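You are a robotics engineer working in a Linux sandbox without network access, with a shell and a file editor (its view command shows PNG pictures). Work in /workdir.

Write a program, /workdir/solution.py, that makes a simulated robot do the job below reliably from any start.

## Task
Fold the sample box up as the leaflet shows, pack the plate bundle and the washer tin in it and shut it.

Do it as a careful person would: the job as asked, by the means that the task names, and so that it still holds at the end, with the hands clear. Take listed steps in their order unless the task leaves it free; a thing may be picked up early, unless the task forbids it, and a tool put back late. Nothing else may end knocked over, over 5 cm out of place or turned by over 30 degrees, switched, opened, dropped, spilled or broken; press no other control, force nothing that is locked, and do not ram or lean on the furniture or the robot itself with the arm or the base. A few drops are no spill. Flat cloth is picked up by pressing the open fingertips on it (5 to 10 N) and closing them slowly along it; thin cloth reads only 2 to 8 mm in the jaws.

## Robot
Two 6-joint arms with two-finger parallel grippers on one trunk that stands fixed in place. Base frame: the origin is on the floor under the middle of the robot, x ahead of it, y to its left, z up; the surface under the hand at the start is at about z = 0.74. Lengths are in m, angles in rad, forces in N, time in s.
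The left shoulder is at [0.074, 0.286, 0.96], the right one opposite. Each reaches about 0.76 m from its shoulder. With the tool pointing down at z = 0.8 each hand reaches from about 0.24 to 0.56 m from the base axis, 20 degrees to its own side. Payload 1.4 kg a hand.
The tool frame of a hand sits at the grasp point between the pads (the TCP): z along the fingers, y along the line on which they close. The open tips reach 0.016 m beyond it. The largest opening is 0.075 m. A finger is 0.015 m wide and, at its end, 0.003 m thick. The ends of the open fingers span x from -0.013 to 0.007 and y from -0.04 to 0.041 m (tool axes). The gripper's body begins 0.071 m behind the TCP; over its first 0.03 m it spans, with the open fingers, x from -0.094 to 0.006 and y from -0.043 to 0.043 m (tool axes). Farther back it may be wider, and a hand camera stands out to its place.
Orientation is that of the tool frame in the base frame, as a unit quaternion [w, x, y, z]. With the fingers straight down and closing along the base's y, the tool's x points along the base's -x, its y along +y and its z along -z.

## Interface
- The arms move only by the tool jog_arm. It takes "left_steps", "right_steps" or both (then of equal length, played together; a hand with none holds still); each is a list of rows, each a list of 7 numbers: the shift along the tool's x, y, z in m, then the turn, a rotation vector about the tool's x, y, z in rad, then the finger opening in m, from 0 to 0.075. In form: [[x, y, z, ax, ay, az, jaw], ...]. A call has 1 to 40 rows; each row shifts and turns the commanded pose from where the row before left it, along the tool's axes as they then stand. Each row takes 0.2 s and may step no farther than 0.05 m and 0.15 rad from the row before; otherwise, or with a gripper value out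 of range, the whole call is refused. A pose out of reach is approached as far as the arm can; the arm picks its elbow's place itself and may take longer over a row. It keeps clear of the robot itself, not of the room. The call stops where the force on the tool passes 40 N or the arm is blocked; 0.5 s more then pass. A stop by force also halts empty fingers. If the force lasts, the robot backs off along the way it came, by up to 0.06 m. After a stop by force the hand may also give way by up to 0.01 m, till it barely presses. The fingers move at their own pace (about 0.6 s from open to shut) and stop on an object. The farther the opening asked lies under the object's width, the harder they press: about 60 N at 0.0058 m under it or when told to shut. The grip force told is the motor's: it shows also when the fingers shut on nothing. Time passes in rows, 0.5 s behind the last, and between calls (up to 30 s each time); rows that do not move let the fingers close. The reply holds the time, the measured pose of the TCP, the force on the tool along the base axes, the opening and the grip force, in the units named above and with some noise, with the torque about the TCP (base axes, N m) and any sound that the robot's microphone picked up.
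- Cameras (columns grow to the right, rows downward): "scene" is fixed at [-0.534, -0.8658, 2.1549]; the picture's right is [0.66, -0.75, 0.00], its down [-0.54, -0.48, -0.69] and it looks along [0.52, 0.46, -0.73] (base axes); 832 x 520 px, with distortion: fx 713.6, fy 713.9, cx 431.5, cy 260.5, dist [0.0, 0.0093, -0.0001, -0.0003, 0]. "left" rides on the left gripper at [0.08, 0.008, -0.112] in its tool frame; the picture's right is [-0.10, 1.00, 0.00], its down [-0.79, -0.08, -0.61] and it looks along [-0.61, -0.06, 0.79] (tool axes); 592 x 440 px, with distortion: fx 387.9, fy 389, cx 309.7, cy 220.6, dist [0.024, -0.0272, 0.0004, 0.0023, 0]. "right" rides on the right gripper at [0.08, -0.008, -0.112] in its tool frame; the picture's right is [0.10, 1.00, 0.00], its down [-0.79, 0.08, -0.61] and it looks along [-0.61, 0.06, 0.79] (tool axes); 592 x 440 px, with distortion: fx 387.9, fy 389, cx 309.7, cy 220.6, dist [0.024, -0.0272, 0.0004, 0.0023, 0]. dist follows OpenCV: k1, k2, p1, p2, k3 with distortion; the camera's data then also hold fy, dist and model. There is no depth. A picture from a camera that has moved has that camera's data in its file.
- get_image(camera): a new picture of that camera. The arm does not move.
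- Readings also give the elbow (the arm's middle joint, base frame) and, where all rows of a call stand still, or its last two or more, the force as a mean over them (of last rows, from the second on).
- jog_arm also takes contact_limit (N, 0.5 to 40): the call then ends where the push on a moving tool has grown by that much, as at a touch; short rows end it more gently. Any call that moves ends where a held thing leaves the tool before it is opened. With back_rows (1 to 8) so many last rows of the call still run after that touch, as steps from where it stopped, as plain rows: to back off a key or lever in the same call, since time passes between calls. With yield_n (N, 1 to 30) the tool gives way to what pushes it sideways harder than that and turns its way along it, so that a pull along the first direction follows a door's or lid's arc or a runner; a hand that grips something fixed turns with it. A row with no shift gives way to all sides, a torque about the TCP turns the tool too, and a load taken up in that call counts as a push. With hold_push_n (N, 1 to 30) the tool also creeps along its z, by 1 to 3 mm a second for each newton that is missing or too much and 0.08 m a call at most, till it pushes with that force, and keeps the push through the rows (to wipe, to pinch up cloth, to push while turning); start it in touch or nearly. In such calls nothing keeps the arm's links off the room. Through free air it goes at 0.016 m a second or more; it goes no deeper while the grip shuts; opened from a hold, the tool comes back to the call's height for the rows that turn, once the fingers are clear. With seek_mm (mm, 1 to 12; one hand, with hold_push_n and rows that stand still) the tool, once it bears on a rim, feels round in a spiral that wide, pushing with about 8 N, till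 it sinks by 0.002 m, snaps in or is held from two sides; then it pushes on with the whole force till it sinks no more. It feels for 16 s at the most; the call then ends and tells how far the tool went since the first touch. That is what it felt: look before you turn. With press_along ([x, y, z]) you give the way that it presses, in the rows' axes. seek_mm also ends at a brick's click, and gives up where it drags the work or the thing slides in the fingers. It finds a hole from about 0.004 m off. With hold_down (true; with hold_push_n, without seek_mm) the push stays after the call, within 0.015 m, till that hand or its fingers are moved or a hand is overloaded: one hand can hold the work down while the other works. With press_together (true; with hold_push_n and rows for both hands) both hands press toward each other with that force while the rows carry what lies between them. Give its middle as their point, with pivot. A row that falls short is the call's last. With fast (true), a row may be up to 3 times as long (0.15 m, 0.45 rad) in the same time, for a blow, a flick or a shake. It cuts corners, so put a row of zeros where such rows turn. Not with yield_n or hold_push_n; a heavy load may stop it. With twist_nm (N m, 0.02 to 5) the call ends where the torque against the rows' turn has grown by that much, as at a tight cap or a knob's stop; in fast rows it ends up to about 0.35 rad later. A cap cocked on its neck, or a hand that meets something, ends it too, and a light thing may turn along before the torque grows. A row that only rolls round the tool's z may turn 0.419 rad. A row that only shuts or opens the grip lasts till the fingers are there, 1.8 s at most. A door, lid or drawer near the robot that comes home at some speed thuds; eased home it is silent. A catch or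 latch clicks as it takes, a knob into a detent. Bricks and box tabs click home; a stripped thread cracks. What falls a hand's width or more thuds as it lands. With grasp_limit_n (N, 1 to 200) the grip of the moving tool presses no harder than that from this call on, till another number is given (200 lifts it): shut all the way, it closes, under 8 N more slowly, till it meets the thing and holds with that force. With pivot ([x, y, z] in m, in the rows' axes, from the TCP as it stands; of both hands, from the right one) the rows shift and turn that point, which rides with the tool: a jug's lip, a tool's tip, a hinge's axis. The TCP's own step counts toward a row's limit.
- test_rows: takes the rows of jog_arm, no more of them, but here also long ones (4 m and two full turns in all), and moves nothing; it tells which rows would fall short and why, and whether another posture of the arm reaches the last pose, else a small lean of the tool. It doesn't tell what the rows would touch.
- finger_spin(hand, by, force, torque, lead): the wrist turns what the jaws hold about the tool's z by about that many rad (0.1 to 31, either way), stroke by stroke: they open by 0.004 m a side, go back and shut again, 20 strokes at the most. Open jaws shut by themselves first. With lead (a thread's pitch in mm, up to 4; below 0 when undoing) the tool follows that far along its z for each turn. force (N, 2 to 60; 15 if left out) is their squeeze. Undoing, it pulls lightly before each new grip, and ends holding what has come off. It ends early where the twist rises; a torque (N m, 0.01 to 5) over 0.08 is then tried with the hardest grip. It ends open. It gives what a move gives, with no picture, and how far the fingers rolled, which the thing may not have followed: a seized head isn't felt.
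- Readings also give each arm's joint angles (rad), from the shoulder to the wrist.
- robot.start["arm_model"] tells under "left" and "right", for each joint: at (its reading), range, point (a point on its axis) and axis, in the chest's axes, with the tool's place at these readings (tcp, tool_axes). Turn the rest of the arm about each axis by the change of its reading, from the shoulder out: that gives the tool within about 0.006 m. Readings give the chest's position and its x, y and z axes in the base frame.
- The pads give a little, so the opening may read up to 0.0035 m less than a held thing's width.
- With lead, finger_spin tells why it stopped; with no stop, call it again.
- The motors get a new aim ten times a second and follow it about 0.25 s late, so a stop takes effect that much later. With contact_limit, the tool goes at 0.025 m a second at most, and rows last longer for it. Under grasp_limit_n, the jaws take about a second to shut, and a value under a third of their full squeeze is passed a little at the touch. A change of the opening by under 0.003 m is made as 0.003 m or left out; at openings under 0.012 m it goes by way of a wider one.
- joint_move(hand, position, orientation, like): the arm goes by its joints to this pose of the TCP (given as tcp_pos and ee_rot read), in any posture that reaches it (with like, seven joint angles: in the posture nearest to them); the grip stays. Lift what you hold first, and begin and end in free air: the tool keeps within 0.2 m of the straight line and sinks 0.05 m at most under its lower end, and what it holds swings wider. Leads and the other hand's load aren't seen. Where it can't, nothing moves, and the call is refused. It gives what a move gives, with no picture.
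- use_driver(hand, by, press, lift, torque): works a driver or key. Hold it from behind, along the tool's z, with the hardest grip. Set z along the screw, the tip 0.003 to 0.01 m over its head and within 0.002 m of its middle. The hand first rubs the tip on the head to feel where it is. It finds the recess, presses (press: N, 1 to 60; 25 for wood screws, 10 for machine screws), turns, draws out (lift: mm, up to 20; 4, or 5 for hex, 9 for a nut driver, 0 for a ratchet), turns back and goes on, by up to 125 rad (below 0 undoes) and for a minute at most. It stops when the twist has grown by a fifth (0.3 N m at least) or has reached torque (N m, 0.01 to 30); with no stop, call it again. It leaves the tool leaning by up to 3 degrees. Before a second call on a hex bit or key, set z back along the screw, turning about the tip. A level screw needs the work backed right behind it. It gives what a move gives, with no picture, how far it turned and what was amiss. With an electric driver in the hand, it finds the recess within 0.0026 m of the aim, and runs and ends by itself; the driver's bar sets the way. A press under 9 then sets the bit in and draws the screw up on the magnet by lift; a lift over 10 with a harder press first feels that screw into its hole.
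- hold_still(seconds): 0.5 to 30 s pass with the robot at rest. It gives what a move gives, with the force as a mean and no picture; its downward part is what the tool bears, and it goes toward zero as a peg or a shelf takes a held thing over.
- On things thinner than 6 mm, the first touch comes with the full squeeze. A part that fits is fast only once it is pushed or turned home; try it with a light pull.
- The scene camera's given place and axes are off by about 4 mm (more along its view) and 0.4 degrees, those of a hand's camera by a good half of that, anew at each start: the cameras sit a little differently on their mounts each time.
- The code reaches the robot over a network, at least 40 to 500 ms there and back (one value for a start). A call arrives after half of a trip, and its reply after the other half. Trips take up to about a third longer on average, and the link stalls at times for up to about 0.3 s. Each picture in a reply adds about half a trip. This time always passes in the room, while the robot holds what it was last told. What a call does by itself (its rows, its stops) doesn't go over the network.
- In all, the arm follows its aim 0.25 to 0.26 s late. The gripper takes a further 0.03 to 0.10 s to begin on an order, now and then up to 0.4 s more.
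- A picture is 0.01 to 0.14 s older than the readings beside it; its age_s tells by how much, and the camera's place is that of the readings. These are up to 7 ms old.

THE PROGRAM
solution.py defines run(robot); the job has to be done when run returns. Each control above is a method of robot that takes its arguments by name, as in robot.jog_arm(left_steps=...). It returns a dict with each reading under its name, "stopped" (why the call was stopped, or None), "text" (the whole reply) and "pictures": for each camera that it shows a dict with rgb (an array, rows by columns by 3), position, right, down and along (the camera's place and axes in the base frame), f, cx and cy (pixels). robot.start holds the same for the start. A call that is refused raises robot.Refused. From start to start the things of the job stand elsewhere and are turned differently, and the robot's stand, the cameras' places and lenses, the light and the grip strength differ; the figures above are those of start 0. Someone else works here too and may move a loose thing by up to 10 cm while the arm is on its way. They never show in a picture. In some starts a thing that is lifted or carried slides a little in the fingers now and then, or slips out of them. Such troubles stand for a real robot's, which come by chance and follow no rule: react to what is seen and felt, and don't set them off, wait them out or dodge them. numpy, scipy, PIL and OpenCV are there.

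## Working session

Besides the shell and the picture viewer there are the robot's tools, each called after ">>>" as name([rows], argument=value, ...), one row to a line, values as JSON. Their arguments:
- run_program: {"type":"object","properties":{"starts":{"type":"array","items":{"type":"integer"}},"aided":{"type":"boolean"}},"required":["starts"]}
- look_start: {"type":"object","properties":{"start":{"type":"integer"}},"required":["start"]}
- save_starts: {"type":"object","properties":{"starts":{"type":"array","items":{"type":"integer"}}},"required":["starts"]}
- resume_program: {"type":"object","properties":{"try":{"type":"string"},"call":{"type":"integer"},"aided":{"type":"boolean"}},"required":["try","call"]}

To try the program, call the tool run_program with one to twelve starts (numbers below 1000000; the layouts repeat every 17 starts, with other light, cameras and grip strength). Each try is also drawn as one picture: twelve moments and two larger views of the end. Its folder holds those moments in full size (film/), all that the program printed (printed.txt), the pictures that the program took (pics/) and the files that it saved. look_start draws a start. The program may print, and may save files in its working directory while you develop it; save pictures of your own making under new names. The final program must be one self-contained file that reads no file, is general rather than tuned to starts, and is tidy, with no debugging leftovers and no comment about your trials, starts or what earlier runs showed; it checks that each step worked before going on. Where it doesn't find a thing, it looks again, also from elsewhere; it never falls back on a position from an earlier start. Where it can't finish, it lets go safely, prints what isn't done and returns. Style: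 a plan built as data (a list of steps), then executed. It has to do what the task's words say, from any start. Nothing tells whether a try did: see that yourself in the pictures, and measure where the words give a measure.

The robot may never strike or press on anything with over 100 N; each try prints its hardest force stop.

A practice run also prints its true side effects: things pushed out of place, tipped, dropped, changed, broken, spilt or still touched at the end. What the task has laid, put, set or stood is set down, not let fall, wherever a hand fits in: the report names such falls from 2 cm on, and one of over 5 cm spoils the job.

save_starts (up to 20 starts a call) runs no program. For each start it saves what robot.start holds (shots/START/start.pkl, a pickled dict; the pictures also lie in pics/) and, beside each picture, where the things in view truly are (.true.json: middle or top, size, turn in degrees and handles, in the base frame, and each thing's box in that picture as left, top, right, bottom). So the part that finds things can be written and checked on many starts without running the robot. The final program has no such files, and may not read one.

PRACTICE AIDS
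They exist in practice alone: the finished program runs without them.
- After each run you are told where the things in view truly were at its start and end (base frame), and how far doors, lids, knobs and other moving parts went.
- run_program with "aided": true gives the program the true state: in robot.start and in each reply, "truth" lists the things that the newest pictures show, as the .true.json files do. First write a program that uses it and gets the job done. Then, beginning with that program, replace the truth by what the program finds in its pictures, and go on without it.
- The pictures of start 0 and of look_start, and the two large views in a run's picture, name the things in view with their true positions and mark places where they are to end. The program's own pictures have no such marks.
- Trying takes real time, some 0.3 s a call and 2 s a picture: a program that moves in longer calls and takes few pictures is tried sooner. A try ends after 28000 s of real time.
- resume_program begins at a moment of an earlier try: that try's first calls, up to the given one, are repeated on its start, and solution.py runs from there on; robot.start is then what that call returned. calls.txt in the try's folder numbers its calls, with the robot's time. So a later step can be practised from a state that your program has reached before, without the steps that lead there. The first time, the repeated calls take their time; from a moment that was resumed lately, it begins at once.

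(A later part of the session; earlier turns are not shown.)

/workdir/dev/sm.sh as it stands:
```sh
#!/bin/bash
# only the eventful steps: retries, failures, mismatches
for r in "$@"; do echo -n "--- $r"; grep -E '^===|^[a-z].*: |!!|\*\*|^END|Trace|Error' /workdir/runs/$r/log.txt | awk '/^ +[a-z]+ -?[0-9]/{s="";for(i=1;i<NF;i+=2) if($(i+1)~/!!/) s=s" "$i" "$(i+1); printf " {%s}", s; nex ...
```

>>> run_program(starts=[300,301,302,303,304,305,306,307,308,309,310,311])

```text
start 300: the program ran to its end; ended at 1053 s after 344 calls; force stops 0; side effects: none; picture: runs/146_start300/film.png
truly, at the start (base frame, m): sample box middle [0.434, 0.087, 0.741], turned -180.0 degrees; plate bundle middle [0.375, -0.301, 0.748], turned -54.0 degrees; sample box inside top [0.434, 0.085, 0.743], turned -180.0 degrees; washer tin middle [0.567, -0.323, 0.748], turned -119.0 degrees; sample box right side middle [0.32, 0.087, 0.741], turned to -0.0 degrees (shut 90.0, open 0.0); sample box right front ear middle [0.32, 0.194, 0.741], turned to -0.0 degrees (shut 90.0, open 0.0); sample box right back ear middle [0.32, -0.021, 0.741], turned to 0.0 degrees (shut 90.0, open 0.0); sample box front wall middle [0.434, 0.196, 0.741], turned to -0.0 degrees (shut 90.0, open 0.0); sample box back wall middle [0.434, -0.022, 0.741], turned to -0.0 degrees (shut 90.0, open 0.0); sample box wall top middle [0.434, 0.227, 0.741], turned to -0.0 degrees (shut 90.0, open 0.0); sample box inner wall middle [0.434, 0.257, 0.741], turned to -0.0 degrees (shut 90.0, open 0.0); sample box left side middle [0.548, 0.087, 0.741], turned to -0.0 degrees (shut 90.0, open 0.0); sample box right lid wing middle [0.331, -0.13, 0.741], turned to 0.0 degrees (shut 90.0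, open 0.0); sample box left front ear middle [0.548, 0.195, 0.741], turned to -0.0 degrees (shut 90.0, open 0.0); sample box lid middle [0.435, -0.126, 0.741], turned to 0.0 degrees (shut 90.0, open 0.0); sample box left back ear middle [0.548, -0.02, 0.741], turned to 0.0 degrees (shut 90.0, open 0.0)
truly, at the end (base frame, m): sample box middle [0.387, 0.09, 0.741], turned 179.0 degrees; folded work shirt middle [0.49, 0.546, 0.769], turned -89.0 degrees; folded work shirt middle [0.507, 0.551, 0.749], turned -91.0 degrees; sample box wall top middle [0.388, 0.169, 0.797], turned to 90.4 degrees (shut 90.0, open 0.0); sample box front wall middle [0.388, 0.172, 0.769], turned to 89.5 degrees (shut 90.0, open 0.0); sample box inner wall middle [0.388, 0.165, 0.769], turned to 88.8 degrees (shut 90.0, open 0.0)
truly, parts that move: sample box right side turns from 90 (shut) to 0 (open) degrees: -0 at the start, -0 to 140.4 on the way, 90.2 at the end; sample box right front ear turns from 90 (shut) to 0 (open) degrees: -0 at the start, -11.7 to 152.7 on the way, 89.6 at the end; sample box right back ear turns from 90 (shut) to 0 (open) degrees: 0 at the start, -11.7 to 157.2 on the way, 89.5 at the end; sample box front wall turns from 90 (shut) to 0 (open) degrees: -0 at the start, -0.1 to 90.7 on the way, 89.5 at the end; sample box back wall turns from 90 (shut) to 0 (open) degrees: -0 at the start, -3 to 90.4 on the way, 87.9 at the end; sample box wall top turns from 90 (shut) to 0 (open) degrees: -0 at the start, -0 to 97 on the way, 90.4 at the end; sample box inner wall turns from 90 (shut) to 0 (open) degrees: -0 at the start, -0 to 108.1 on the way, 88.8 at the end; sample box left side turns from 90 (shut) to 0 (open) degrees: -0 at the start, -0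 to 143.5 on the way, 90.3 at the end
END None

start 301: the program ran to its end; ended at 532 s after 144 calls; force stops 0; side effects: none; picture: runs/146_start301/film.png
truly, at the start (base frame, m): sample box middle [0.48, 0.096, 0.741], turned 176.0 degrees; plate bundle middle [0.396, -0.318, 0.748], turned -71.0 degrees; sample box inside top [0.48, 0.095, 0.743], turned 176.0 degrees; washer tin middle [0.573, -0.367, 0.748], turned -72.0 degrees; folded work shirt middle [0.49, 0.496, 0.769], turned -89.0 degrees; folded work shirt middle [0.507, 0.501, 0.749], turned -91.0 degrees; sample box inner wall middle [0.491, 0.267, 0.741], turned to -0.0 degrees (shut 90.0, open 0.0); sample box lid flap middle [0.461, -0.216, 0.741], turned to 0.0 degrees (shut 90.0, open 0.0); sample box right lid wing middle [0.364, -0.114, 0.741], turned to 0.0 degrees (shut 90.0, open 0.0); sample box right front ear middle [0.373, 0.211, 0.741], turned to -0.0 degrees (shut 90.0, open 0.0); sample box wall top middle [0.489, 0.236, 0.741], turned to -0.0 degrees (shut 90.0, open 0.0); sample box lid middle [0.467, -0.117, 0.741], turned to 0.0 degrees (shut 90.0, open 0.0); sample box front wall middle [0.487, 0.205, 0.741], turned to -0.0 degrees (shut 90.0, open 0.0); sample box right back ear middle [0.36, -0.004, 0.741], turned to 0.0 degrees (shut 90.0, open 0.0); sample box left lid wing middle [0.57, -0.126, 0.741], turned to 0.0 degrees (shut 90.0, open 0.0); sample box back wall middle [0.473, -0.013, 0.741], turned to -0.0 degrees (shut 90.0, open 0.0)
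truly, at the end (base frame, m): sample box middle [0.426, 0.121, 0.742], turned 180.0 degrees; plate bundle middle [0.396, -0.318, 0.748], turned -71.0 degrees; sample box inside top [0.426, 0.119, 0.743], turned 180.0 degrees; washer tin middle [0.573, -0.367, 0.748], turned -72.0 degrees; folded work shirt middle [0.49, 0.496, 0.769], turned -89.0 degrees; folded work shirt middle [0.507, 0.501, 0.749], turned -91.0 degrees; sample box inner wall middle [0.427, 0.292, 0.742], turned to -0.0 degrees (shut 90.0, open 0.0); sample box wall top middle [0.427, 0.261, 0.742], turned to -0.0 degrees (shut 90.0, open 0.0); sample box right front ear middle [0.313, 0.23, 0.742], turned to 0.0 degrees (shut 90.0, open 0.0); sample box front wall middle [0.427, 0.23, 0.742], turned to 0.0 degrees (shut 90.0, open 0.0); sample box lid flap middle [0.423, -0.192, 0.742], turned to 0.2 degrees (shut 90.0, open 0.0); sample box left front ear middle [0.541, 0.228, 0.742], turned to 0.2 degrees (shut 90.0, open 0.0)
truly, parts that move: sample box inner wall turns from 90 (shut) to 0 (open) degrees: -0 at the start, -0 to -0 on the way, -0 at the end; sample box lid flap turns from 90 (shut) to 0 (open) degrees: 0 at the start, 0 to 0.2 on the way, 0.2 at the end; sample box right lid wing turns from 90 (shut) to 0 (open) degrees: 0 at the start, 0 to 0.2 on the way, 0.1 at the end; sample box right front ear turns from 90 (shut) to 0 (open) degrees: -0 at the start, -0 to -0 on the way, 0 at the end; sample box wall top turns from 90 (shut) to 0 (open) degrees: -0 at the start, -0 to -0 on the way, -0 at the end; sample box lid turns from 90 (shut) to 0 (open) degrees: 0 at the start, 0 to 0 on the way, -0 at the end; sample box front wall turns from 90 (shut) to 0 (open) degrees: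 -0 at the start, -0 to -0 on the way, 0 at the end; sample box right back ear turns from 90 (shut) to 0 (open) degrees: 0 at the start, 0 to 0.2 on the way, 0.1 at the end
END crack the first side

start 302: the program ran to its end; ended at 1257 s after 380 calls; force stops 0; side effects: none; picture: runs/146_start302/film.png
truly, at the start (base frame, m): sample box middle [0.513, 0.202, 0.741], turned 162.0 degrees; plate bundle middle [0.499, -0.233, 0.748], turned 55.0 degrees; sample box inside top [0.512, 0.2, 0.743], turned 162.0 degrees; washer tin middle [0.631, -0.16, 0.748], turned -94.0 degrees; sample box right side middle [0.404, 0.237, 0.741], turned to -0.0 degrees (shut 90.0, open 0.0); sample box right back ear middle [0.371, 0.134, 0.741], turned to 0.0 degrees (shut 90.0, open 0.0); sample box right front ear middle [0.437, 0.339, 0.741], turned to -0.0 degrees (shut 90.0, open 0.0); sample box back wall middle [0.479, 0.098, 0.741], turned to -0.0 degrees (shut 90.0, open 0.0); sample box right lid wing middle [0.348, 0.027, 0.741], turned to 0.0 degrees (shut 90.0, open 0.0); sample box front wall middle [0.546, 0.306, 0.741], turned to -0.0 degrees (shut 90.0, open 0.0); sample box lid middle [0.447, -0.001, 0.741], turned to 0.0 degrees (shut 90.0, open 0.0); sample box wall top middle [0.556, 0.335, 0.741], turned to -0.0 degrees (shut 90.0, open 0.0); sample box inner wall middle [0.565, 0.364, 0.741], turned to -0.0 degrees (shut 90.0, open 0.0); sample box left side middle [0.621, 0.167, 0.741], turned to -0.0 degrees (shut 90.0, open 0.0); sample box left back ear middle [0.588, 0.064, 0.741], turned to 0.0 degrees (shut 90.0, open 0.0); sample box lid flap middle [0.417, -0.096, 0.741], turned to 0.0 degrees (shut 90.0, open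 0.0)
truly, at the end (base frame, m): folded work shirt middle [0.54, 0.646, 0.769], turned -89.0 degrees; folded work shirt middle [0.557, 0.651, 0.749], turned -91.0 degrees; sample box wall top middle [0.423, 0.179, 0.797], turned to 88.7 degrees (shut 90.0, open 0.0); sample box front wall middle [0.423, 0.182, 0.769], turned to 89.5 degrees (shut 90.0, open 0.0); sample box inner wall middle [0.423, 0.175, 0.77], turned to 90.5 degrees (shut 90.0, open 0.0); top tool cabinet drawer middle [-0.05, -0.617, 0.872], slid to 0.0 (shut 0.0, open 0.375)
truly, parts that move: sample box right side turns from 90 (shut) to 0 (open) degrees: -0 at the start, -0.2 to 140.6 on the way, 89.7 at the end; sample box right back ear turns from 90 (shut) to 0 (open) degrees: 0 at the start, -9.2 to 157.6 on the way, 89.5 at the end; sample box right front ear turns from 90 (shut) to 0 (open) degrees: -0 at the start, -9 to 158.4 on the way, 89.6 at the end; sample box back wall turns from 90 (shut) to 0 (open) degrees: -0 at the start, -2.6 to 90.4 on the way, 87.9 at the end; sample box right lid wing turns from 90 (shut) to 0 (open) degrees: 0 at the start, 0 to 172 on the way, 102.3 at the end; sample box front wall turns from 90 (shut) to 0 (open) degrees: -0 at the start, -0.1 to 90.6 on the way, 89.5 at the end; sample box lid turns from 90 (shut) to 0 (open) degrees: 0 at the start, -1.3 to 94.5 on the way, 94.5 at the end; sample box wall top turns from 90 (shut) to 0 (open) degrees: -0 at the start, -0 to 97.2 on the way, 88.7 at the end
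END None

start 303: the program ran to its end; ended at 1176 s after 404 calls; force stops 1, the hardest at 40 N; side effects: none; picture: runs/146_start303/film.png
truly, at the start (base frame, m): sample box middle [0.487, 0.222, 0.741], turned 161.0 degrees; plate bundle middle [0.425, -0.236, 0.748], turned 11.0 degrees; sample box inside top [0.487, 0.221, 0.743], turned 161.0 degrees; washer tin middle [0.516, -0.221, 0.748], turned -92.0 degrees; folded work shirt middle [0.489, 0.596, 0.769], turned -89.0 degrees; folded work shirt middle [0.506, 0.601, 0.749], turned -91.0 degrees; sample box right front ear middle [0.413, 0.361, 0.741], turned to -0.0 degrees (shut 90.0, open 0.0); sample box inner wall middle [0.542, 0.384, 0.741], turned to -0.0 degrees (shut 90.0, open 0.0); sample box wall top middle [0.532, 0.355, 0.741], turned to -0.0 degrees (shut 90.0, open 0.0); sample box right side middle [0.379, 0.259, 0.741], turned to -0.0 degrees (shut 90.0, open 0.0); ear defenders middle [0.1, -0.8, 1.001], turned 170.0 degrees; sample box front wall middle [0.522, 0.326, 0.741], turned to -0.0 degrees (shut 90.0, open 0.0); sample box right back ear middle [0.345, 0.157, 0.741], turned to 0.0 degrees (shut 90.0, open 0.0); top tool cabinet drawer middle [-0.1, -0.667, 0.872], slid to 0.0 (shut 0.0, open 0.375); sample box left front ear middle [0.63, 0.288, 0.741], turned to -0.0 degrees (shut 90.0, open 0.0)
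truly, at the end (base frame, m): folded work shirt middle [0.489, 0.596, 0.769], turned -89.0 degrees; folded work shirt middle [0.506, 0.601, 0.749], turned -91.0 degrees; ear defenders middle [0.1, -0.8, 1.001], turned 170.0 degrees; sample box wall top middle [0.397, 0.177, 0.797], turned to 87.6 degrees (shut 90.0, open 0.0); sample box front wall middle [0.397, 0.181, 0.769], turned to 89.5 degrees (shut 90.0, open 0.0); sample box inner wall middle [0.397, 0.174, 0.77], turned to 91.7 degrees (shut 90.0, open 0.0)
truly, parts that move: sample box right front ear turns from 90 (shut) to 0 (open) degrees: -0 at the start, -16.9 to 158.6 on the way, 89.6 at the end; sample box inner wall turns from 90 (shut) to 0 (open) degrees: -0 at the start, -0 to 104.5 on the way, 91.7 at the end; sample box wall top turns from 90 (shut) to 0 (open) degrees: -0 at the start, -0 to 97.2 on the way, 87.6 at the end; sample box right side turns from 90 (shut) to 0 (open) degrees: -0 at the start, -0 to 142.3 on the way, 89.7 at the end; sample box front wall turns from 90 (shut) to 0 (open) degrees: -0 at the start, -0.1 to 90.9 on the way, 89.5 at the end; sample box right back ear turns from 90 (shut) to 0 (open) degrees: 0 at the start, -16.9 to 146.2 on the way, 89.7 at the end; top tool cabinet drawer slides from 0 (shut) to 375 (open) mm: 0 at the start, 0 to 0 on the way, 0 at the end; sample box left front ear turns from 90 (shut) to 0 (open) degrees: -0 at the start, -16.2 to 158.5 on the way, 89.6 at the end
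END None

start 304: the program ran to its end; ended at 1504 s after 474 calls; force stops 0; side effects: none; picture: runs/146_start304/film.png
truly, at the start (base frame, m): sample box middle [0.326, 0.072, 0.741], turned -3.0 degrees; plate bundle middle [0.261, -0.228, 0.748], turned -57.0 degrees; sample box inside top [0.326, 0.074, 0.743], turned -3.0 degrees; washer tin middle [0.406, -0.211, 0.748], turned -77.0 degrees; sample box left side middle [0.212, 0.079, 0.741], turned to -0.0 degrees (shut 90.0, open 0.0); sample box inner wall middle [0.316, -0.098, 0.741], turned to 0.0 degrees (shut 90.0, open 0.0); sample box left front ear middle [0.206, -0.029, 0.741], turned to -0.0 degrees (shut 90.0, open 0.0); sample box front wall middle [0.32, -0.037, 0.741], turned to -0.0 degrees (shut 90.0, open 0.0); sample box wall top middle [0.318, -0.068, 0.741], turned to -0.0 degrees (shut 90.0, open 0.0); sample box left back ear middle [0.218, 0.186, 0.741], turned to 0.0 degrees (shut 90.0, open 0.0); sample box back wall middle [0.332, 0.181, 0.741], turned to -0.0 degrees (shut 90.0, open 0.0); sample box right front ear middle [0.433, -0.042, 0.741], turned to -0.0 degrees (shut 90.0, open 0.0); sample box right side middle [0.44, 0.065, 0.741], turned to -0.0 degrees (shut 90.0, open 0.0); sample box right back ear middle [0.446, 0.173, 0.741], turned to 0.0 degrees (shut 90.0, open 0.0); sample box left lid wing middle [0.235, 0.294, 0.741], turned to 0.0 degrees (shut 90.0, open 0.0); sample box lid middle [0.338, 0.285, 0.741], turned to 0.0 degrees (shut 90.0, open 0.0)
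truly, at the end (base frame, m): sample box middle [0.353, -0.089, 0.741], turned -1.0 degrees; folded work shirt middle [0.34, 0.646, 0.769], turned -89.0 degrees; sample box wall top middle [0.352, -0.168, 0.797], turned to 87.8 degrees (shut 90.0, open 0.0); sample box front wall middle [0.352, -0.171, 0.769], turned to 89.5 degrees (shut 90.0, open 0.0); sample box inner wall middle [0.352, -0.164, 0.77], turned to 91.5 degrees (shut 90.0, open 0.0)
truly, parts that move: sample box left side turns from 90 (shut) to 0 (open) degrees: -0 at the start, -0 to 141.6 on the way, 89.7 at the end; sample box inner wall turns from 90 (shut) to 0 (open) degrees: 0 at the start, 0 to 102.2 on the way, 91.5 at the end; sample box left front ear turns from 90 (shut) to 0 (open) degrees: -0 at the start, -11.2 to 152.5 on the way, 89.6 at the end; sample box front wall turns from 90 (shut) to 0 (open) degrees: -0 at the start, -0.1 to 90.6 on the way, 89.5 at the end; sample box wall top turns from 90 (shut) to 0 (open) degrees: -0 at the start, -0 to 97.5 on the way, 87.8 at the end; sample box left back ear turns from 90 (shut) to 0 (open) degrees: 0 at the start, -11.4 to 161.8 on the way, 89.5 at the end; sample box back wall turns from 90 (shut) to 0 (open) degrees: -0 at the start, -3 to 90.4 on the way, 87.9 at the end; sample box right front ear turns from 90 (shut) to 0 (open) degrees: -0 at the start, -18.2 to 154.1 on the way, 89.6 at the end
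END None

start 305: the program ran to its end; ended at 1148 s after 351 calls; force stops 0; side effects: none; picture: runs/146_start305/film.png
truly, at the start (base frame, m): sample box middle [0.391, 0.214, 0.741], turned 158.0 degrees; plate bundle middle [0.325, -0.231, 0.748], turned 177.0 degrees; sample box inside top [0.391, 0.212, 0.743], turned 158.0 degrees; washer tin middle [0.478, -0.208, 0.748], turned -114.0 degrees; sample box right side middle [0.286, 0.257, 0.741], turned to -0.0 degrees (shut 90.0, open 0.0); sample box right back ear middle [0.246, 0.157, 0.741], turned to 0.0 degrees (shut 90.0, open 0.0); sample box back wall middle [0.351, 0.113, 0.741], turned to -0.0 degrees (shut 90.0, open 0.0); sample box right front ear middle [0.326, 0.356, 0.741], turned to -0.0 degrees (shut 90.0, open 0.0); sample box front wall middle [0.432, 0.315, 0.741], turned to -0.0 degrees (shut 90.0, open 0.0); sample box wall top middle [0.444, 0.344, 0.741], turned to -0.0 degrees (shut 90.0, open 0.0); sample box left side middle [0.497, 0.171, 0.741], turned to -0.0 degrees (shut 90.0, open 0.0); sample box inner wall middle [0.455, 0.372, 0.741], turned to -0.0 degrees (shut 90.0, open 0.0); sample box left back ear middle [0.457, 0.072, 0.741], turned to 0.0 degrees (shut 90.0, open 0.0); sample box right lid wing middle [0.215, 0.052, 0.741], turned to 0.0 degrees (shut 90.0, open 0.0); sample box lid middle [0.312, 0.016, 0.741], turned to -0.0 degrees (shut 90.0, open 0.0); sample box left front ear middle [0.537, 0.271, 0.741], turned to -0.0 degrees (shut 90.0, open 0.0)
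truly, at the end (base frame, m): sample box middle [0.399, 0.097, 0.741], turned 180.0 degrees; folded work shirt middle [0.44, 0.596, 0.769], turned -89.0 degrees; folded work shirt middle [0.457, 0.601, 0.749], turned -91.0 degrees; sample box wall top middle [0.4, 0.176, 0.797], turned to 89.9 degrees (shut 90.0, open 0.0); sample box front wall middle [0.4, 0.179, 0.769], turned to 89.5 degrees (shut 90.0, open 0.0); sample box inner wall middle [0.4, 0.172, 0.769], turned to 89.4 degrees (shut 90.0, open 0.0)
truly, parts that move: sample box right side turns from 90 (shut) to 0 (open) degrees: -0 at the start, -0 to 139.4 on the way, 90 at the end; sample box right back ear turns from 90 (shut) to 0 (open) degrees: 0 at the start, -6.8 to 151.9 on the way, 89.5 at the end; sample box back wall turns from 90 (shut) to 0 (open) degrees: -0 at the start, -2.4 to 90.4 on the way, 87.9 at the end; sample box right front ear turns from 90 (shut) to 0 (open) degrees: -0 at the start, -6.7 to 152.1 on the way, 89.6 at the end; sample box front wall turns from 90 (shut) to 0 (open) degrees: -0 at the start, -0.1 to 90.8 on the way, 89.5 at the end; sample box wall top turns from 90 (shut) to 0 (open) degrees: -0 at the start, -0 to 97.4 on the way, 89.9 at the end; sample box left side turns from 90 (shut) to 0 (open) degrees: -0 at the start, -0 to 141.8 on the way, 89.7 at the end; sample box inner wall turns from 90 (shut) to 0 (open) degrees: -0 at the start, -0 to 108.1 on the way, 89.4 at the end
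END None

start 306: the program ran to its end; ended at 1011 s after 327 calls; force stops 0; side effects: none; picture: runs/146_start306/film.png
truly, at the start (base frame, m): sample box middle [0.324, 0.105, 0.741], turned -174.0 degrees; plate bundle middle [0.347, -0.306, 0.748], turned -33.0 degrees; sample box inside top [0.325, 0.103, 0.743], turned -174.0 degrees; washer tin middle [0.473, -0.294, 0.748], turned -116.0 degrees; folded work shirt middle [0.39, 0.546, 0.769], turned -89.0 degrees; folded work shirt middle [0.407, 0.551, 0.749], turned -91.0 degrees; sample box inner wall middle [0.305, 0.275, 0.741], turned to 0.0 degrees (shut 90.0, open 0.0); sample box wall top middle [0.309, 0.244, 0.741], turned to -0.0 degrees (shut 90.0, open 0.0); sample box left front ear middle [0.426, 0.225, 0.741], turned to -0.0 degrees (shut 90.0, open 0.0); sample box front wall middle [0.312, 0.214, 0.741], turned to -0.0 degrees (shut 90.0, open 0.0); sample box right front ear middle [0.199, 0.199, 0.741], turned to -0.0 degrees (shut 90.0, open 0.0); sample box lid flap middle [0.359, -0.206, 0.741], turned to 0.0 degrees (shut 90.0, open 0.0); sample box left side middle [0.438, 0.118, 0.741], turned to -0.0 degrees (shut 90.0, open 0.0)
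truly, at the end (base frame, m): folded work shirt middle [0.39, 0.546, 0.769], turned -89.0 degrees; folded work shirt middle [0.407, 0.551, 0.749], turned -91.0 degrees; sample box wall top middle [0.377, 0.207, 0.797], turned to 89.6 degrees (shut 90.0, open 0.0); sample box front wall middle [0.377, 0.21, 0.769], turned to 89.5 degrees (shut 90.0, open 0.0); sample box inner wall middle [0.377, 0.203, 0.769], turned to 89.7 degrees (shut 90.0, open 0.0); sample box lid flap middle [0.377, 0.198, 0.767], turned to 85.2 degrees (shut 90.0, open 0.0); sample box lid middle [0.381, 0.121, 0.793], turned to 94.6 degrees (shut 90.0, open 0.0); sample box right side middle [0.294, 0.124, 0.769], turned to 89.8 degrees (shut 90.0, open 0.0); sample box right lid wing middle [0.303, 0.119, 0.772], turned to 101.6 degrees (shut 90.0, open 0.0)
truly, parts that move: sample box inner wall turns from 90 (shut) to 0 (open) degrees: 0 at the start, 0 to 110 on the way, 89.7 at the end; sample box wall top turns from 90 (shut) to 0 (open) degrees: -0 at the start, -0 to 97.4 on the way, 89.6 at the end; sample box left front ear turns from 90 (shut) to 0 (open) degrees: -0 at the start, -12.9 to 151.7 on the way, 89.6 at the end; sample box front wall turns from 90 (shut) to 0 (open) degrees: -0 at the start, -0.1 to 90.5 on the way, 89.5 at the end; sample box right front ear turns from 90 (shut) to 0 (open) degrees: -0 at the start, -13.4 to 157 on the way, 89.6 at the end; sample box lid flap turns from 90 (shut) to 0 (open) degrees: 0 at the start, -0.1 to 114.9 on the way, 85.2 at the end; sample box left side turns from 90 (shut) to 0 (open) degrees: -0 at the start, -0 to 142.4 on the way, 89.7 at the end; sample box right side turns from 90 (shut) to 0 (open) degrees: -0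 at the start, -0 to 141.2 on the way, 89.8 at the end
END None

start 307: the program ran to its end; ended at 1118 s after 344 calls; force stops 0; side effects: none; picture: runs/146_start307/film.png
truly, at the start (base frame, m): sample box middle [0.411, 0.174, 0.741], turned 177.0 degrees; plate bundle middle [0.301, -0.339, 0.748], turned 134.0 degrees; sample box inside top [0.411, 0.172, 0.743], turned 177.0 degrees; washer tin middle [0.417, -0.276, 0.748], turned -96.0 degrees; sample box lid flap middle [0.396, -0.138, 0.741], turned to 0.0 degrees (shut 90.0, open 0.0); sample box right lid wing middle [0.298, -0.038, 0.741], turned to 0.0 degrees (shut 90.0, open 0.0); sample box right side middle [0.297, 0.179, 0.741], turned to -0.0 degrees (shut 90.0, open 0.0); sample box lid middle [0.401, -0.039, 0.741], turned to 0.0 degrees (shut 90.0, open 0.0); sample box right back ear middle [0.292, 0.072, 0.741], turned to 0.0 degrees (shut 90.0, open 0.0); sample box back wall middle [0.406, 0.065, 0.741], turned to -0.0 degrees (shut 90.0, open 0.0); sample box right front ear middle [0.302, 0.287, 0.741], turned to -0.0 degrees (shut 90.0, open 0.0); sample box front wall middle [0.416, 0.283, 0.741], turned to -0.0 degrees (shut 90.0, open 0.0); sample box left lid wing middle [0.504, -0.047, 0.741], turned to 0.0 degrees (shut 90.0, open 0.0); sample box wall top middle [0.417, 0.314, 0.741], turned to -0.0 degrees (shut 90.0, open 0.0); sample box left side middle [0.525, 0.169, 0.741], turned to -0.0 degrees (shut 90.0, open 0.0); sample box left back ear middle [0.52, 0.062, 0.741], turned to 0.0 degrees (shut 90.0, open 0.0)
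truly, at the end (base frame, m): sample box middle [0.409, 0.091, 0.741], turned 179.0 degrees; folded work shirt middle [0.39, 0.546, 0.769], turned -89.0 degrees; sample box wall top middle [0.41, 0.17, 0.797], turned to 88.6 degrees (shut 90.0, open 0.0); sample box front wall middle [0.411, 0.173, 0.769], turned to 89.5 degrees (shut 90.0, open 0.0)
truly, parts that move: sample box lid flap turns from 90 (shut) to 0 (open) degrees: 0 at the start, 0 to 117.6 on the way, 85.2 at the end; sample box right lid wing turns from 90 (shut) to 0 (open) degrees: 0 at the start, 0 to 168.3 on the way, 100 at the end; sample box right side turns from 90 (shut) to 0 (open) degrees: -0 at the start, -0.1 to 139.2 on the way, 90.1 at the end; sample box lid turns from 90 (shut) to 0 (open) degrees: 0 at the start, -1.1 to 94.6 on the way, 94.6 at the end; sample box right back ear turns from 90 (shut) to 0 (open) degrees: 0 at the start, -9.1 to 155.5 on the way, 89.5 at the end; sample box back wall turns from 90 (shut) to 0 (open) degrees: -0 at the start, -3.1 to 90.4 on the way, 87.9 at the end; sample box right front ear turns from 90 (shut) to 0 (open) degrees: -0 at the start, -9.2 to 153.4 on the way, 89.6 at the end; sample box front wall turns from 90 (shut) to 0 (open) degrees: -0 at the start, -0.1 to 90.7 on the way, 89.5 at the end
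END None

start 308: the program ran to its end; ended at 1275 s after 374 calls; force stops 0; side effects: none; picture: runs/146_start308/film.png
truly, at the start (base frame, m): sample box middle [0.455, 0.213, 0.741], turned -158.0 degrees; plate bundle middle [0.398, -0.156, 0.748], turned -54.0 degrees; sample box inside top [0.456, 0.211, 0.743], turned -158.0 degrees; washer tin middle [0.525, -0.202, 0.748], turned -101.0 degrees; folded work shirt middle [0.49, 0.646, 0.769], turned -89.0 degrees; sample box inner wall middle [0.392, 0.372, 0.741], turned to -0.0 degrees (shut 90.0, open 0.0); folded work shirt middle [0.507, 0.651, 0.749], turned -91.0 degrees; sample box wall top middle [0.404, 0.343, 0.741], turned to -0.0 degrees (shut 90.0, open 0.0); sample box front wall middle [0.415, 0.315, 0.741], turned to -0.0 degrees (shut 90.0, open 0.0); sample box right front ear middle [0.31, 0.271, 0.741], turned to -0.0 degrees (shut 90.0, open 0.0); sample box left front ear middle [0.522, 0.355, 0.741], turned to -0.0 degrees (shut 90.0, open 0.0); sample box right side middle [0.349, 0.171, 0.741], turned to -0.0 degrees (shut 90.0, open 0.0); sample box left side middle [0.561, 0.255, 0.741], turned to -0.0 degrees (shut 90.0, open 0.0)
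truly, at the end (base frame, m): sample box middle [0.403, 0.098, 0.741], turned -177.0 degrees; folded work shirt middle [0.49, 0.646, 0.769], turned -89.0 degrees; folded work shirt middle [0.507, 0.651, 0.749], turned -91.0 degrees; sample box wall top middle [0.399, 0.177, 0.797], turned to 89.1 degrees (shut 90.0, open 0.0); sample box front wall middle [0.399, 0.18, 0.769], turned to 89.5 degrees (shut 90.0, open 0.0); sample box inner wall middle [0.399, 0.173, 0.769], turned to 90.2 degrees (shut 90.0, open 0.0)
truly, parts that move: sample box inner wall turns from 90 (shut) to 0 (open) degrees: -0 at the start, -0 to 107.5 on the way, 90.2 at the end; sample box wall top turns from 90 (shut) to 0 (open) degrees: -0 at the start, -0 to 97.2 on the way, 89.1 at the end; sample box front wall turns from 90 (shut) to 0 (open) degrees: -0 at the start, -0.1 to 90.6 on the way, 89.5 at the end; sample box right front ear turns from 90 (shut) to 0 (open) degrees: -0 at the start, -7.4 to 154.4 on the way, 89.6 at the end; sample box left front ear turns from 90 (shut) to 0 (open) degrees: -0 at the start, -14.7 to 151.2 on the way, 89.6 at the end; sample box right side turns from 90 (shut) to 0 (open) degrees: -0 at the start, -0.1 to 139.8 on the way, 90.2 at the end; sample box left side turns from 90 (shut) to 0 (open) degrees: -0 at the start, -0 to 143.3 on the way, 90.5 at the end; sample box right back ear turns from 90 (shut) to 0 (open) degrees: 0 at the start, -7.6 to 154.4 on the way, 89.5 at the end
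END None

start 309: the program ran to its end; ended at 1118 s after 370 calls; force stops 0; side effects: none; picture: runs/146_start309/film.png
truly, at the start (base frame, m): sample box middle [0.407, -0.065, 0.741], turned 42.0 degrees; plate bundle middle [0.365, -0.323, 0.748], turned 16.0 degrees; sample box inside top [0.406, -0.063, 0.743], turned 42.0 degrees; washer tin middle [0.517, -0.332, 0.748], turned -102.0 degrees; sample box back wall middle [0.333, 0.016, 0.741], turned to -0.0 degrees (shut 90.0, open 0.0); sample box lid middle [0.263, 0.093, 0.741], turned to -0.0 degrees (shut 90.0, open 0.0); sample box left lid wing middle [0.185, 0.025, 0.741], turned to 0.0 degrees (shut 90.0, open 0.0); sample box left back ear middle [0.25, -0.062, 0.741], turned to 0.0 degrees (shut 90.0, open 0.0); sample box left front ear middle [0.396, -0.221, 0.741], turned to -0.0 degrees (shut 90.0, open 0.0); sample box right lid wing middle [0.337, 0.165, 0.741], turned to 0.0 degrees (shut 90.0, open 0.0); sample box right back ear middle [0.419, 0.092, 0.741], turned to 0.0 degrees (shut 90.0, open 0.0); sample box lid flap middle [0.196, 0.166, 0.741], turned to 0.0 degrees (shut 90.0, open 0.0); sample box left side middle [0.323, -0.142, 0.741], turned to 0.0 degrees (shut 90.0, open 0.0); sample box inner wall middle [0.522, -0.19, 0.741], turned to 0.0 degrees (shut 90.0, open 0.0); sample box wall top middle [0.502, -0.168, 0.741], turned to -0.0 degrees (shut 90.0, open 0.0); sample box front wall middle [0.481, -0.145, 0.741], turned to -0.0 degrees (shut 90.0, open 0.0)
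truly, at the end (base frame, m): sample box middle [0.412, -0.096, 0.741], turned 0.0 degrees; folded work shirt middle [0.44, 0.496, 0.769], turned -89.0 degrees; folded work shirt middle [0.457, 0.501, 0.749], turned -91.0 degrees; sample box wall top middle [0.412, -0.175, 0.797], turned to 90.0 degrees (shut 90.0, open 0.0); sample box front wall middle [0.412, -0.178, 0.769], turned to 89.5 degrees (shut 90.0, open 0.0); sample box inner wall middle [0.412, -0.171, 0.769], turned to 89.3 degrees (shut 90.0, open 0.0); sample box lid flap middle [0.412, -0.166, 0.767], turned to 85.3 degrees (shut 90.0, open 0.0)
truly, parts that move: sample box back wall turns from 90 (shut) to 0 (open) degrees: -0 at the start, -2.7 to 90.4 on the way, 87.9 at the end; sample box lid turns from 90 (shut) to 0 (open) degrees: -0 at the start, -1.3 to 94.5 on the way, 94.5 at the end; sample box left lid wing turns from 90 (shut) to 0 (open) degrees: 0 at the start, 0 to 172 on the way, 102.2 at the end; sample box left back ear turns from 90 (shut) to 0 (open) degrees: 0 at the start, -12.3 to 158.3 on the way, 89.6 at the end; sample box left front ear turns from 90 (shut) to 0 (open) degrees: -0 at the start, -12.4 to 155.6 on the way, 89.6 at the end; sample box right lid wing turns from 90 (shut) to 0 (open) degrees: 0 at the start, -0.1 to 172 on the way, 102.2 at the end; sample box right back ear turns from 90 (shut) to 0 (open) degrees: 0 at the start, -12.3 to 153 on the way, 89.7 at the end; sample box lid flap turns from 90 (shut) to 0 (open) degrees: 0 at the start, 0 to 112.1 on the way, 85.3 at the end
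END None

start 310: the program ran to its end; ended at 1197 s after 365 calls; force stops 0; side effects: none; picture: runs/146_start310/film.png
truly, at the start (base frame, m): sample box middle [0.444, 0.136, 0.741], turned 153.0 degrees; plate bundle middle [0.378, -0.208, 0.748], turned 41.0 degrees; sample box inside top [0.443, 0.134, 0.743], turned 153.0 degrees; washer tin middle [0.493, -0.244, 0.748], turned -82.0 degrees; sample box right back ear middle [0.294, 0.091, 0.741], turned to 0.0 degrees (shut 90.0, open 0.0); sample box back wall middle [0.395, 0.038, 0.741], turned to -0.0 degrees (shut 90.0, open 0.0); sample box right side middle [0.342, 0.187, 0.741], turned to -0.0 degrees (shut 90.0, open 0.0); sample box right lid wing middle [0.255, -0.011, 0.741], turned to 0.0 degrees (shut 90.0, open 0.0); sample box lid middle [0.348, -0.055, 0.741], turned to -0.0 degrees (shut 90.0, open 0.0); sample box left back ear middle [0.498, -0.012, 0.741], turned to 0.0 degrees (shut 90.0, open 0.0); sample box right front ear middle [0.391, 0.283, 0.741], turned to -0.0 degrees (shut 90.0, open 0.0); sample box left lid wing middle [0.439, -0.104, 0.741], turned to 0.0 degrees (shut 90.0, open 0.0); sample box left side middle [0.546, 0.084, 0.741], turned to -0.0 degrees (shut 90.0, open 0.0); sample box front wall middle [0.493, 0.233, 0.741], turned to -0.0 degrees (shut 90.0, open 0.0); sample box lid flap middle [0.304, -0.144, 0.741], turned to 0.0 degrees (shut 90.0, open 0.0); ear defenders middle [0.1, -0.8, 1.001], turned 170.0 degrees
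truly, at the end (base frame, m): folded work shirt middle [0.489, 0.596, 0.769], turned -89.0 degrees; folded work shirt middle [0.506, 0.601, 0.749], turned -91.0 degrees; ear defenders middle [0.1, -0.8, 1.001], turned 170.0 degrees; sample box wall top middle [0.392, 0.165, 0.797], turned to 89.4 degrees (shut 90.0, open 0.0); sample box front wall middle [0.392, 0.169, 0.769], turned to 89.5 degrees (shut 90.0, open 0.0)
truly, parts that move: sample box right back ear turns from 90 (shut) to 0 (open) degrees: 0 at the start, -4.6 to 154.3 on the way, 89.5 at the end; sample box back wall turns from 90 (shut) to 0 (open) degrees: -0 at the start, -3.4 to 90.4 on the way, 87.9 at the end; sample box right side turns from 90 (shut) to 0 (open) degrees: -0 at the start, -0.1 to 137.8 on the way, 90.1 at the end; sample box right lid wing turns from 90 (shut) to 0 (open) degrees: 0 at the start, -0.1 to 172 on the way, 102.4 at the end; sample box lid turns from 90 (shut) to 0 (open) degrees: -0 at the start, -1.3 to 94.6 on the way, 94.6 at the end; sample box left back ear turns from 90 (shut) to 0 (open) degrees: 0 at the start, -13.7 to 151.3 on the way, 89.5 at the end; sample box right front ear turns from 90 (shut) to 0 (open) degrees: -0 at the start, -4.4 to 150.1 on the way, 89.6 at the end; sample box left lid wing turns from 90 (shut) to 0 (open) degrees: 0 at the start, -0.1 to 172 on the way, 102.3 at the end
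END None

start 311: the program ran to its end; ended at 1138 s after 387 calls; force stops 0; side effects: none; picture: runs/146_start311/film.png
truly, at the start (base frame, m): sample box middle [0.5, 0.199, 0.741], turned 161.0 degrees; plate bundle middle [0.408, -0.218, 0.748], turned 44.0 degrees; sample box inside top [0.5, 0.198, 0.743], turned 161.0 degrees; washer tin middle [0.5, -0.203, 0.748], turned -92.0 degrees; sample box right back ear middle [0.357, 0.134, 0.741], turned to 0.0 degrees (shut 90.0, open 0.0); sample box right side middle [0.392, 0.236, 0.741], turned to -0.0 degrees (shut 90.0, open 0.0); sample box right lid wing middle [0.332, 0.028, 0.741], turned to 0.0 degrees (shut 90.0, open 0.0); sample box back wall middle [0.465, 0.096, 0.741], turned to -0.0 degrees (shut 90.0, open 0.0); sample box lid middle [0.431, -0.002, 0.741], turned to 0.0 degrees (shut 90.0, open 0.0); sample box right front ear middle [0.427, 0.338, 0.741], turned to -0.0 degrees (shut 90.0, open 0.0); ear defenders middle [0.1, -0.8, 1.001], turned 170.0 degrees; sample box lid flap middle [0.399, -0.096, 0.741], turned to 0.0 degrees (shut 90.0, open 0.0); sample box front wall middle [0.535, 0.303, 0.741], turned to -0.0 degrees (shut 90.0, open 0.0); sample box left back ear middle [0.573, 0.061, 0.741], turned to 0.0 degrees (shut 90.0, open 0.0); sample box wall top middle [0.545, 0.332, 0.741], turned to -0.0 degrees (shut 90.0, open 0.0); sample box left lid wing middle [0.528, -0.039, 0.741], turned to 0.0 degrees (shut 90.0, open 0.0)
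truly, at the end (base frame, m): folded work shirt middle [0.49, 0.596, 0.769], turned -89.0 degrees; ear defenders middle [0.1, -0.8, 1.001], turned 170.0 degrees; sample box wall top middle [0.387, 0.172, 0.797], turned to 89.6 degrees (shut 90.0, open 0.0); sample box front wall middle [0.387, 0.175, 0.769], turned to 89.5 degrees (shut 90.0, open 0.0)
truly, parts that move: sample box right back ear turns from 90 (shut) to 0 (open) degrees: 0 at the start, -9.8 to 156.2 on the way, 89.5 at the end; sample box right side turns from 90 (shut) to 0 (open) degrees: -0 at the start, -0 to 139.5 on the way, 90.1 at the end; sample box right lid wing turns from 90 (shut) to 0 (open) degrees: 0 at the start, 0 to 168.1 on the way, 99.6 at the end; sample box back wall turns from 90 (shut) to 0 (open) degrees: -0 at the start, -2.5 to 90.4 on the way, 87.9 at the end; sample box lid turns from 90 (shut) to 0 (open) degrees: 0 at the start, -1.2 to 94.6 on the way, 94.6 at the end; sample box right front ear turns from 90 (shut) to 0 (open) degrees: -0 at the start, -9.8 to 159.1 on the way, 89.6 at the end; sample box lid flap turns from 90 (shut) to 0 (open) degrees: 0 at the start, -0.1 to 117.8 on the way, 85.2 at the end; sample box front wall turns from 90 (shut) to 0 (open) degrees: -0 at the start, -0.1 to 90.7 on the way, 89.5 at the end
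END None
```

```bash
cd /workdir; grep -v "fit #\|plan cost" runs/146_start301/log.txt | cut -c1-135 | sed 's/^ *//' | awk '/crack the first side attempt/{f=1} f' | head -60; grep "plan cost" runs/146_start301/log.txt | tail -4 | cut -c1-190
```

```text
=== #38 86s crack the first side attempt 0
#43 l aim [-107.5  -30.     4.6] miss [1.5 1.7 0. ] F [ 2.7 -0.3 22. ] w29.8
#44 r aim [149.8 -30.    1.3] miss [ 2.1  1.5 -2.5] F [ 0.5 -0.6  6.4] w45.0
#46 r aim [ 73.2 -30.  163.4] miss [-43.4   9.  -18.6] F [ 1.7  1.  -0.5] w45.0
#48 r aim [147.7 -30.  116.3] miss [-2.2  1.2 -1.5] F [-0.1  0.7 -1. ] w45.0
#49 l aim [-107.5  -30.    74.6] miss [-0.6  0.7 -0.7] F [ 0.1  0.3 -0.5] w30.1
#52 143s cpu20  base [420.4 110.2 178.2] err None tilt None

=== #52 143s crack the first side attempt 1
#56 l aim [-107.5   -0.     4.6] miss [-0.7  0.8  0.5] F [ 1.  -0.7 21. ] w30.1
#57 r aim [149.8  -0.    1.3] miss [ 1.3  1.1 -2.4] F [1.3 0.3 3.9] w45.0
#59 r aim [ 64.4  -0.  171.6] miss [-42.4   9.1 -20. ] F [2.9 1.4 0.1] w45.0
#61 r aim [146.4  -0.  120.7] miss [-2.  -0.2 -1.5] F [-0.4 -1.1 -0.9] w45.0
#62 l aim [-107.5   -0.    74.6] miss [-0.7  1.3 -1. ] F [-1.4  1.  -0.4] w30.1
#65 197s cpu28  base [420.9 110.2 178.3] err None tilt None

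=== #65 197s crack the first side attempt 2
#69 l aim [-107.5   -0.     6.1] miss [1.1 2.1 1.4] F [-0.1 -0.2 20.5] w30.1
#70 r aim [149.8   0.    1.3] miss [ 1.7  1.9 -2.1] F [-0.2 -0.7  3.8] w45.0
#72 r aim [ 55.2  -0.  179.5] miss [-40.9  10.  -24. ] F [ 2.1  2.1 -0.2] w45.0
#74 r aim [145.1  -0.  125.2] miss [-3.1  0.9 -2.4] F [ 0.1  0.8 -0.1] w45.0
#75 l aim [-107.5   -0.    76.1] miss [-0.2 -0.3 -0.6] F [-3.6 -0.  -1.1] w30.1
#78 251s cpu35  base [421.1 109.3 178.2] err None tilt None

=== #78 251s crack the first side attempt 2
#82 l aim [-107.5    0.     5.4] miss [0.2 0.9 0.8] F [-0.5  0.1 20.4] w30.1
#83 r aim [149.8  -0.    1.3] miss [ 1.2  1.3 -2.8] F [-0.5 -0.6  3.6] w45.0
#85 r aim [ 55.2  -0.  178.9] miss [-40.6   9.1 -23.7] F [ 2.1  1.6 -1.2] w45.0
#87 r aim [145.1  -0.  124.6] miss [-2.7  1.8 -0.4] F [-0.3 -0.3 -2. ] w45.0
#88 l aim [-107.5    0.    75.4] miss [-0.9  0.8 -1.1] F [ 0.7  0.8 -0.7] w30.1
#91 306s cpu42  base [421.  110.  178.3] err None tilt None

=== #91 306s crack the first side attempt 2
#95 l aim [-107.5   -0.     5.4] miss [-0.   0.4  0.6] F [ 2.8  0.3 21.3] w30.1
#96 r aim [149.8   0.    1.3] miss [ 1.   2.5 -2.2] F [ 1.  -0.2  6. ] w45.0
#98 r aim [ 55.2   0.  179.5] miss [-40.8  10.9 -24.7] F [ 2.6  1.6 -0.8] w45.0
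#100 r aim [145.1  -0.  125.2] miss [-2.3  0.  -1.6] F [-0.  1. -1.] w45.0
#101 l aim [-107.5   -0.    75.4] miss [-0.9  1.   1. ] F [ 2.7 -1.4 -0.6] w30.1
#104 361s cpu50  base [421.  110.1 178.3] err None tilt None

=== #104 361s crack the first side attempt 2
#108 l aim [-107.5    0.     5.4] miss [0.8 2.1 0.9] F [-0.9 -0.6 20.8] w29.8
#109 r aim [149.8   0.    1.3] miss [ 0.5  1.7 -2.9] F [-0.3 -0.8  3.9] w45.0
#111 r aim [ 55.2   0.  178.8] miss [-40.6   9.3 -25.3] F [ 0.8  2.  -0.2] w45.0
#113 r aim [145.1   0.  124.4] miss [-1.1 -0.1 -1.1] F [ 0.1  0.2 -0.8] w45.0
#114 l aim [-107.5    0.    75.4] miss [ 0.1  1.5 -1.3] F [ 0.6  0.1 -0.4] w30.1
#117 415s cpu58  base [420.9 110.3 178.3] err None tilt None

=== #117 415s crack the first side attempt 2
#121 l aim [-107.5    0.     4.6] miss [-0.3  0.8  0.4] F [ 0.8 -0.2 18.7] w29.8
#122 r aim [149.8  -0.    1.3] miss [-0.1  2.  -3. ] F [0.2 0.  4.4] w45.0
#124 r aim [ 55.2  -0.  178.6] miss [-40.2  10.7 -26.1] F [1.  2.4 0.2] w45.0
#126 r aim [145.1  -0.  124.3] miss [-1.6  1.6 -2.4] F [ 0.2  0.9 -0.1] w45.0
#127 l aim [-107.5    0.    74.6] miss [-1.3  1.  -0.9] F [ 0.6  0.  -1.6] w30.1
#130 471s cpu66  base [421.  110.2 178.3] err None tilt None

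=== #130 471s crack the first side attempt 2
#134 l aim [-107.5    0.     4.6] miss [ 1.7  1.4 -0.5] F [-0.5 -0.6 21.5] w30.1
#135 r aim [149.8  -0.    1.3] miss [-0.2  1.  -2.4] F [0.8 2.8 6.8] w45.0
#137 r aim [ 55.2  -0.  179.3] miss [-40.7   9.7 -28. ] F [ 2.4  2.1 -1.2] w45.0
    plan cost 1.5 option 2 of 4 {'r': ([0.0, -0.64, -0.76], [0.0, 0.76, -0.64]), 'l': ([0.0, 0.2, -0.98], [0.0, 0.98, 0.2])} at [420.9 110.3] 1.8s
    plan cost 3.5 option 2 of 4 {'r': ([0.0, -0.64, -0.76], [0.0, 0.76, -0.64]), 'l': ([0.0, 0.3, -0.96], [0.0, 0.96, 0.3])} at [421.  110.2] 1.9s
    plan cost 4.7 option 1 of 4 {'l': ([-0.03, 0.29, -0.96], [-0.1, 0.95, 0.3]), 'r': ([0.0, -0.64, -0.76], [0.0, 0.76, -0.64])} at [421.  110.2] 2.1s
    plan cost 3.2 option 2 of 4 {'r': ([0.0, -0.64, -0.76], [0.0, 0.76, -0.64]), 'l': ([0.06, 0.19, -0.98], [0.27, 0.94, 0.2])} at [421.  110.2] 1.9s
```

```bash
cd /workdir; dev/sm.sh 146 2>&1 | cut -c1-200 | head -50; cat dev/pry.py | head -30
```

```text
grep: /workdir/runs/146/log.txt: No such file or directory
--- 146
import glob,re,sys
num=lambda s:[float(x) for x in re.findall(r'-?\d+\.?\d*',s)]
for f in sorted(glob.glob('/workdir/runs/*/log.txt')):
    if int(f.split('/')[3][:3])<int(sys.argv[1]): continue
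    t=open(f).read()
    for m in re.finditer(r'=== [^\n]*crack the (?:far|first) side attempt (\d)\n(.*?)(?====|END)',t,re.S):
        b=m.group(2); pl=[l for l in b.split('\n') if 'plan cost' in l and '{' in l]
        L=[l for l in b.split('\n') if ' aim ' in l]
        k=[i for i,l in enumerate(L) if abs(abs(num(l.split('aim')[1])[0])-149.8)<0.2 and num(l.split('aim')[1])[2]<10]
        if not pl or not k or len(L)<k[0]+2 or '~#' in b: continue
        v=[num(l.split('aim')[1]) for l in L[k[0]:k[0]+2]]; st=num(pl[-1].split('{')[1]); a=re.findall(r'\b[fn]s (-?\d+)',b)
        print(f.split('/')[3].replace('_start','/'),m.group(1),pl[-1].split('{')[1][1],'%d'%v[0][1],'z',st[:3],'xz%+.2f'%st[5],'feel z%+.1f F%.0f'%(v[0][5],v[0][8]),'top x%+.0f y%+.0f z%+.0f'%tuple(v[1][3:6]),'SLIP' if abs(v[1][3])>20 else '',a[-1] if a else 0)
```

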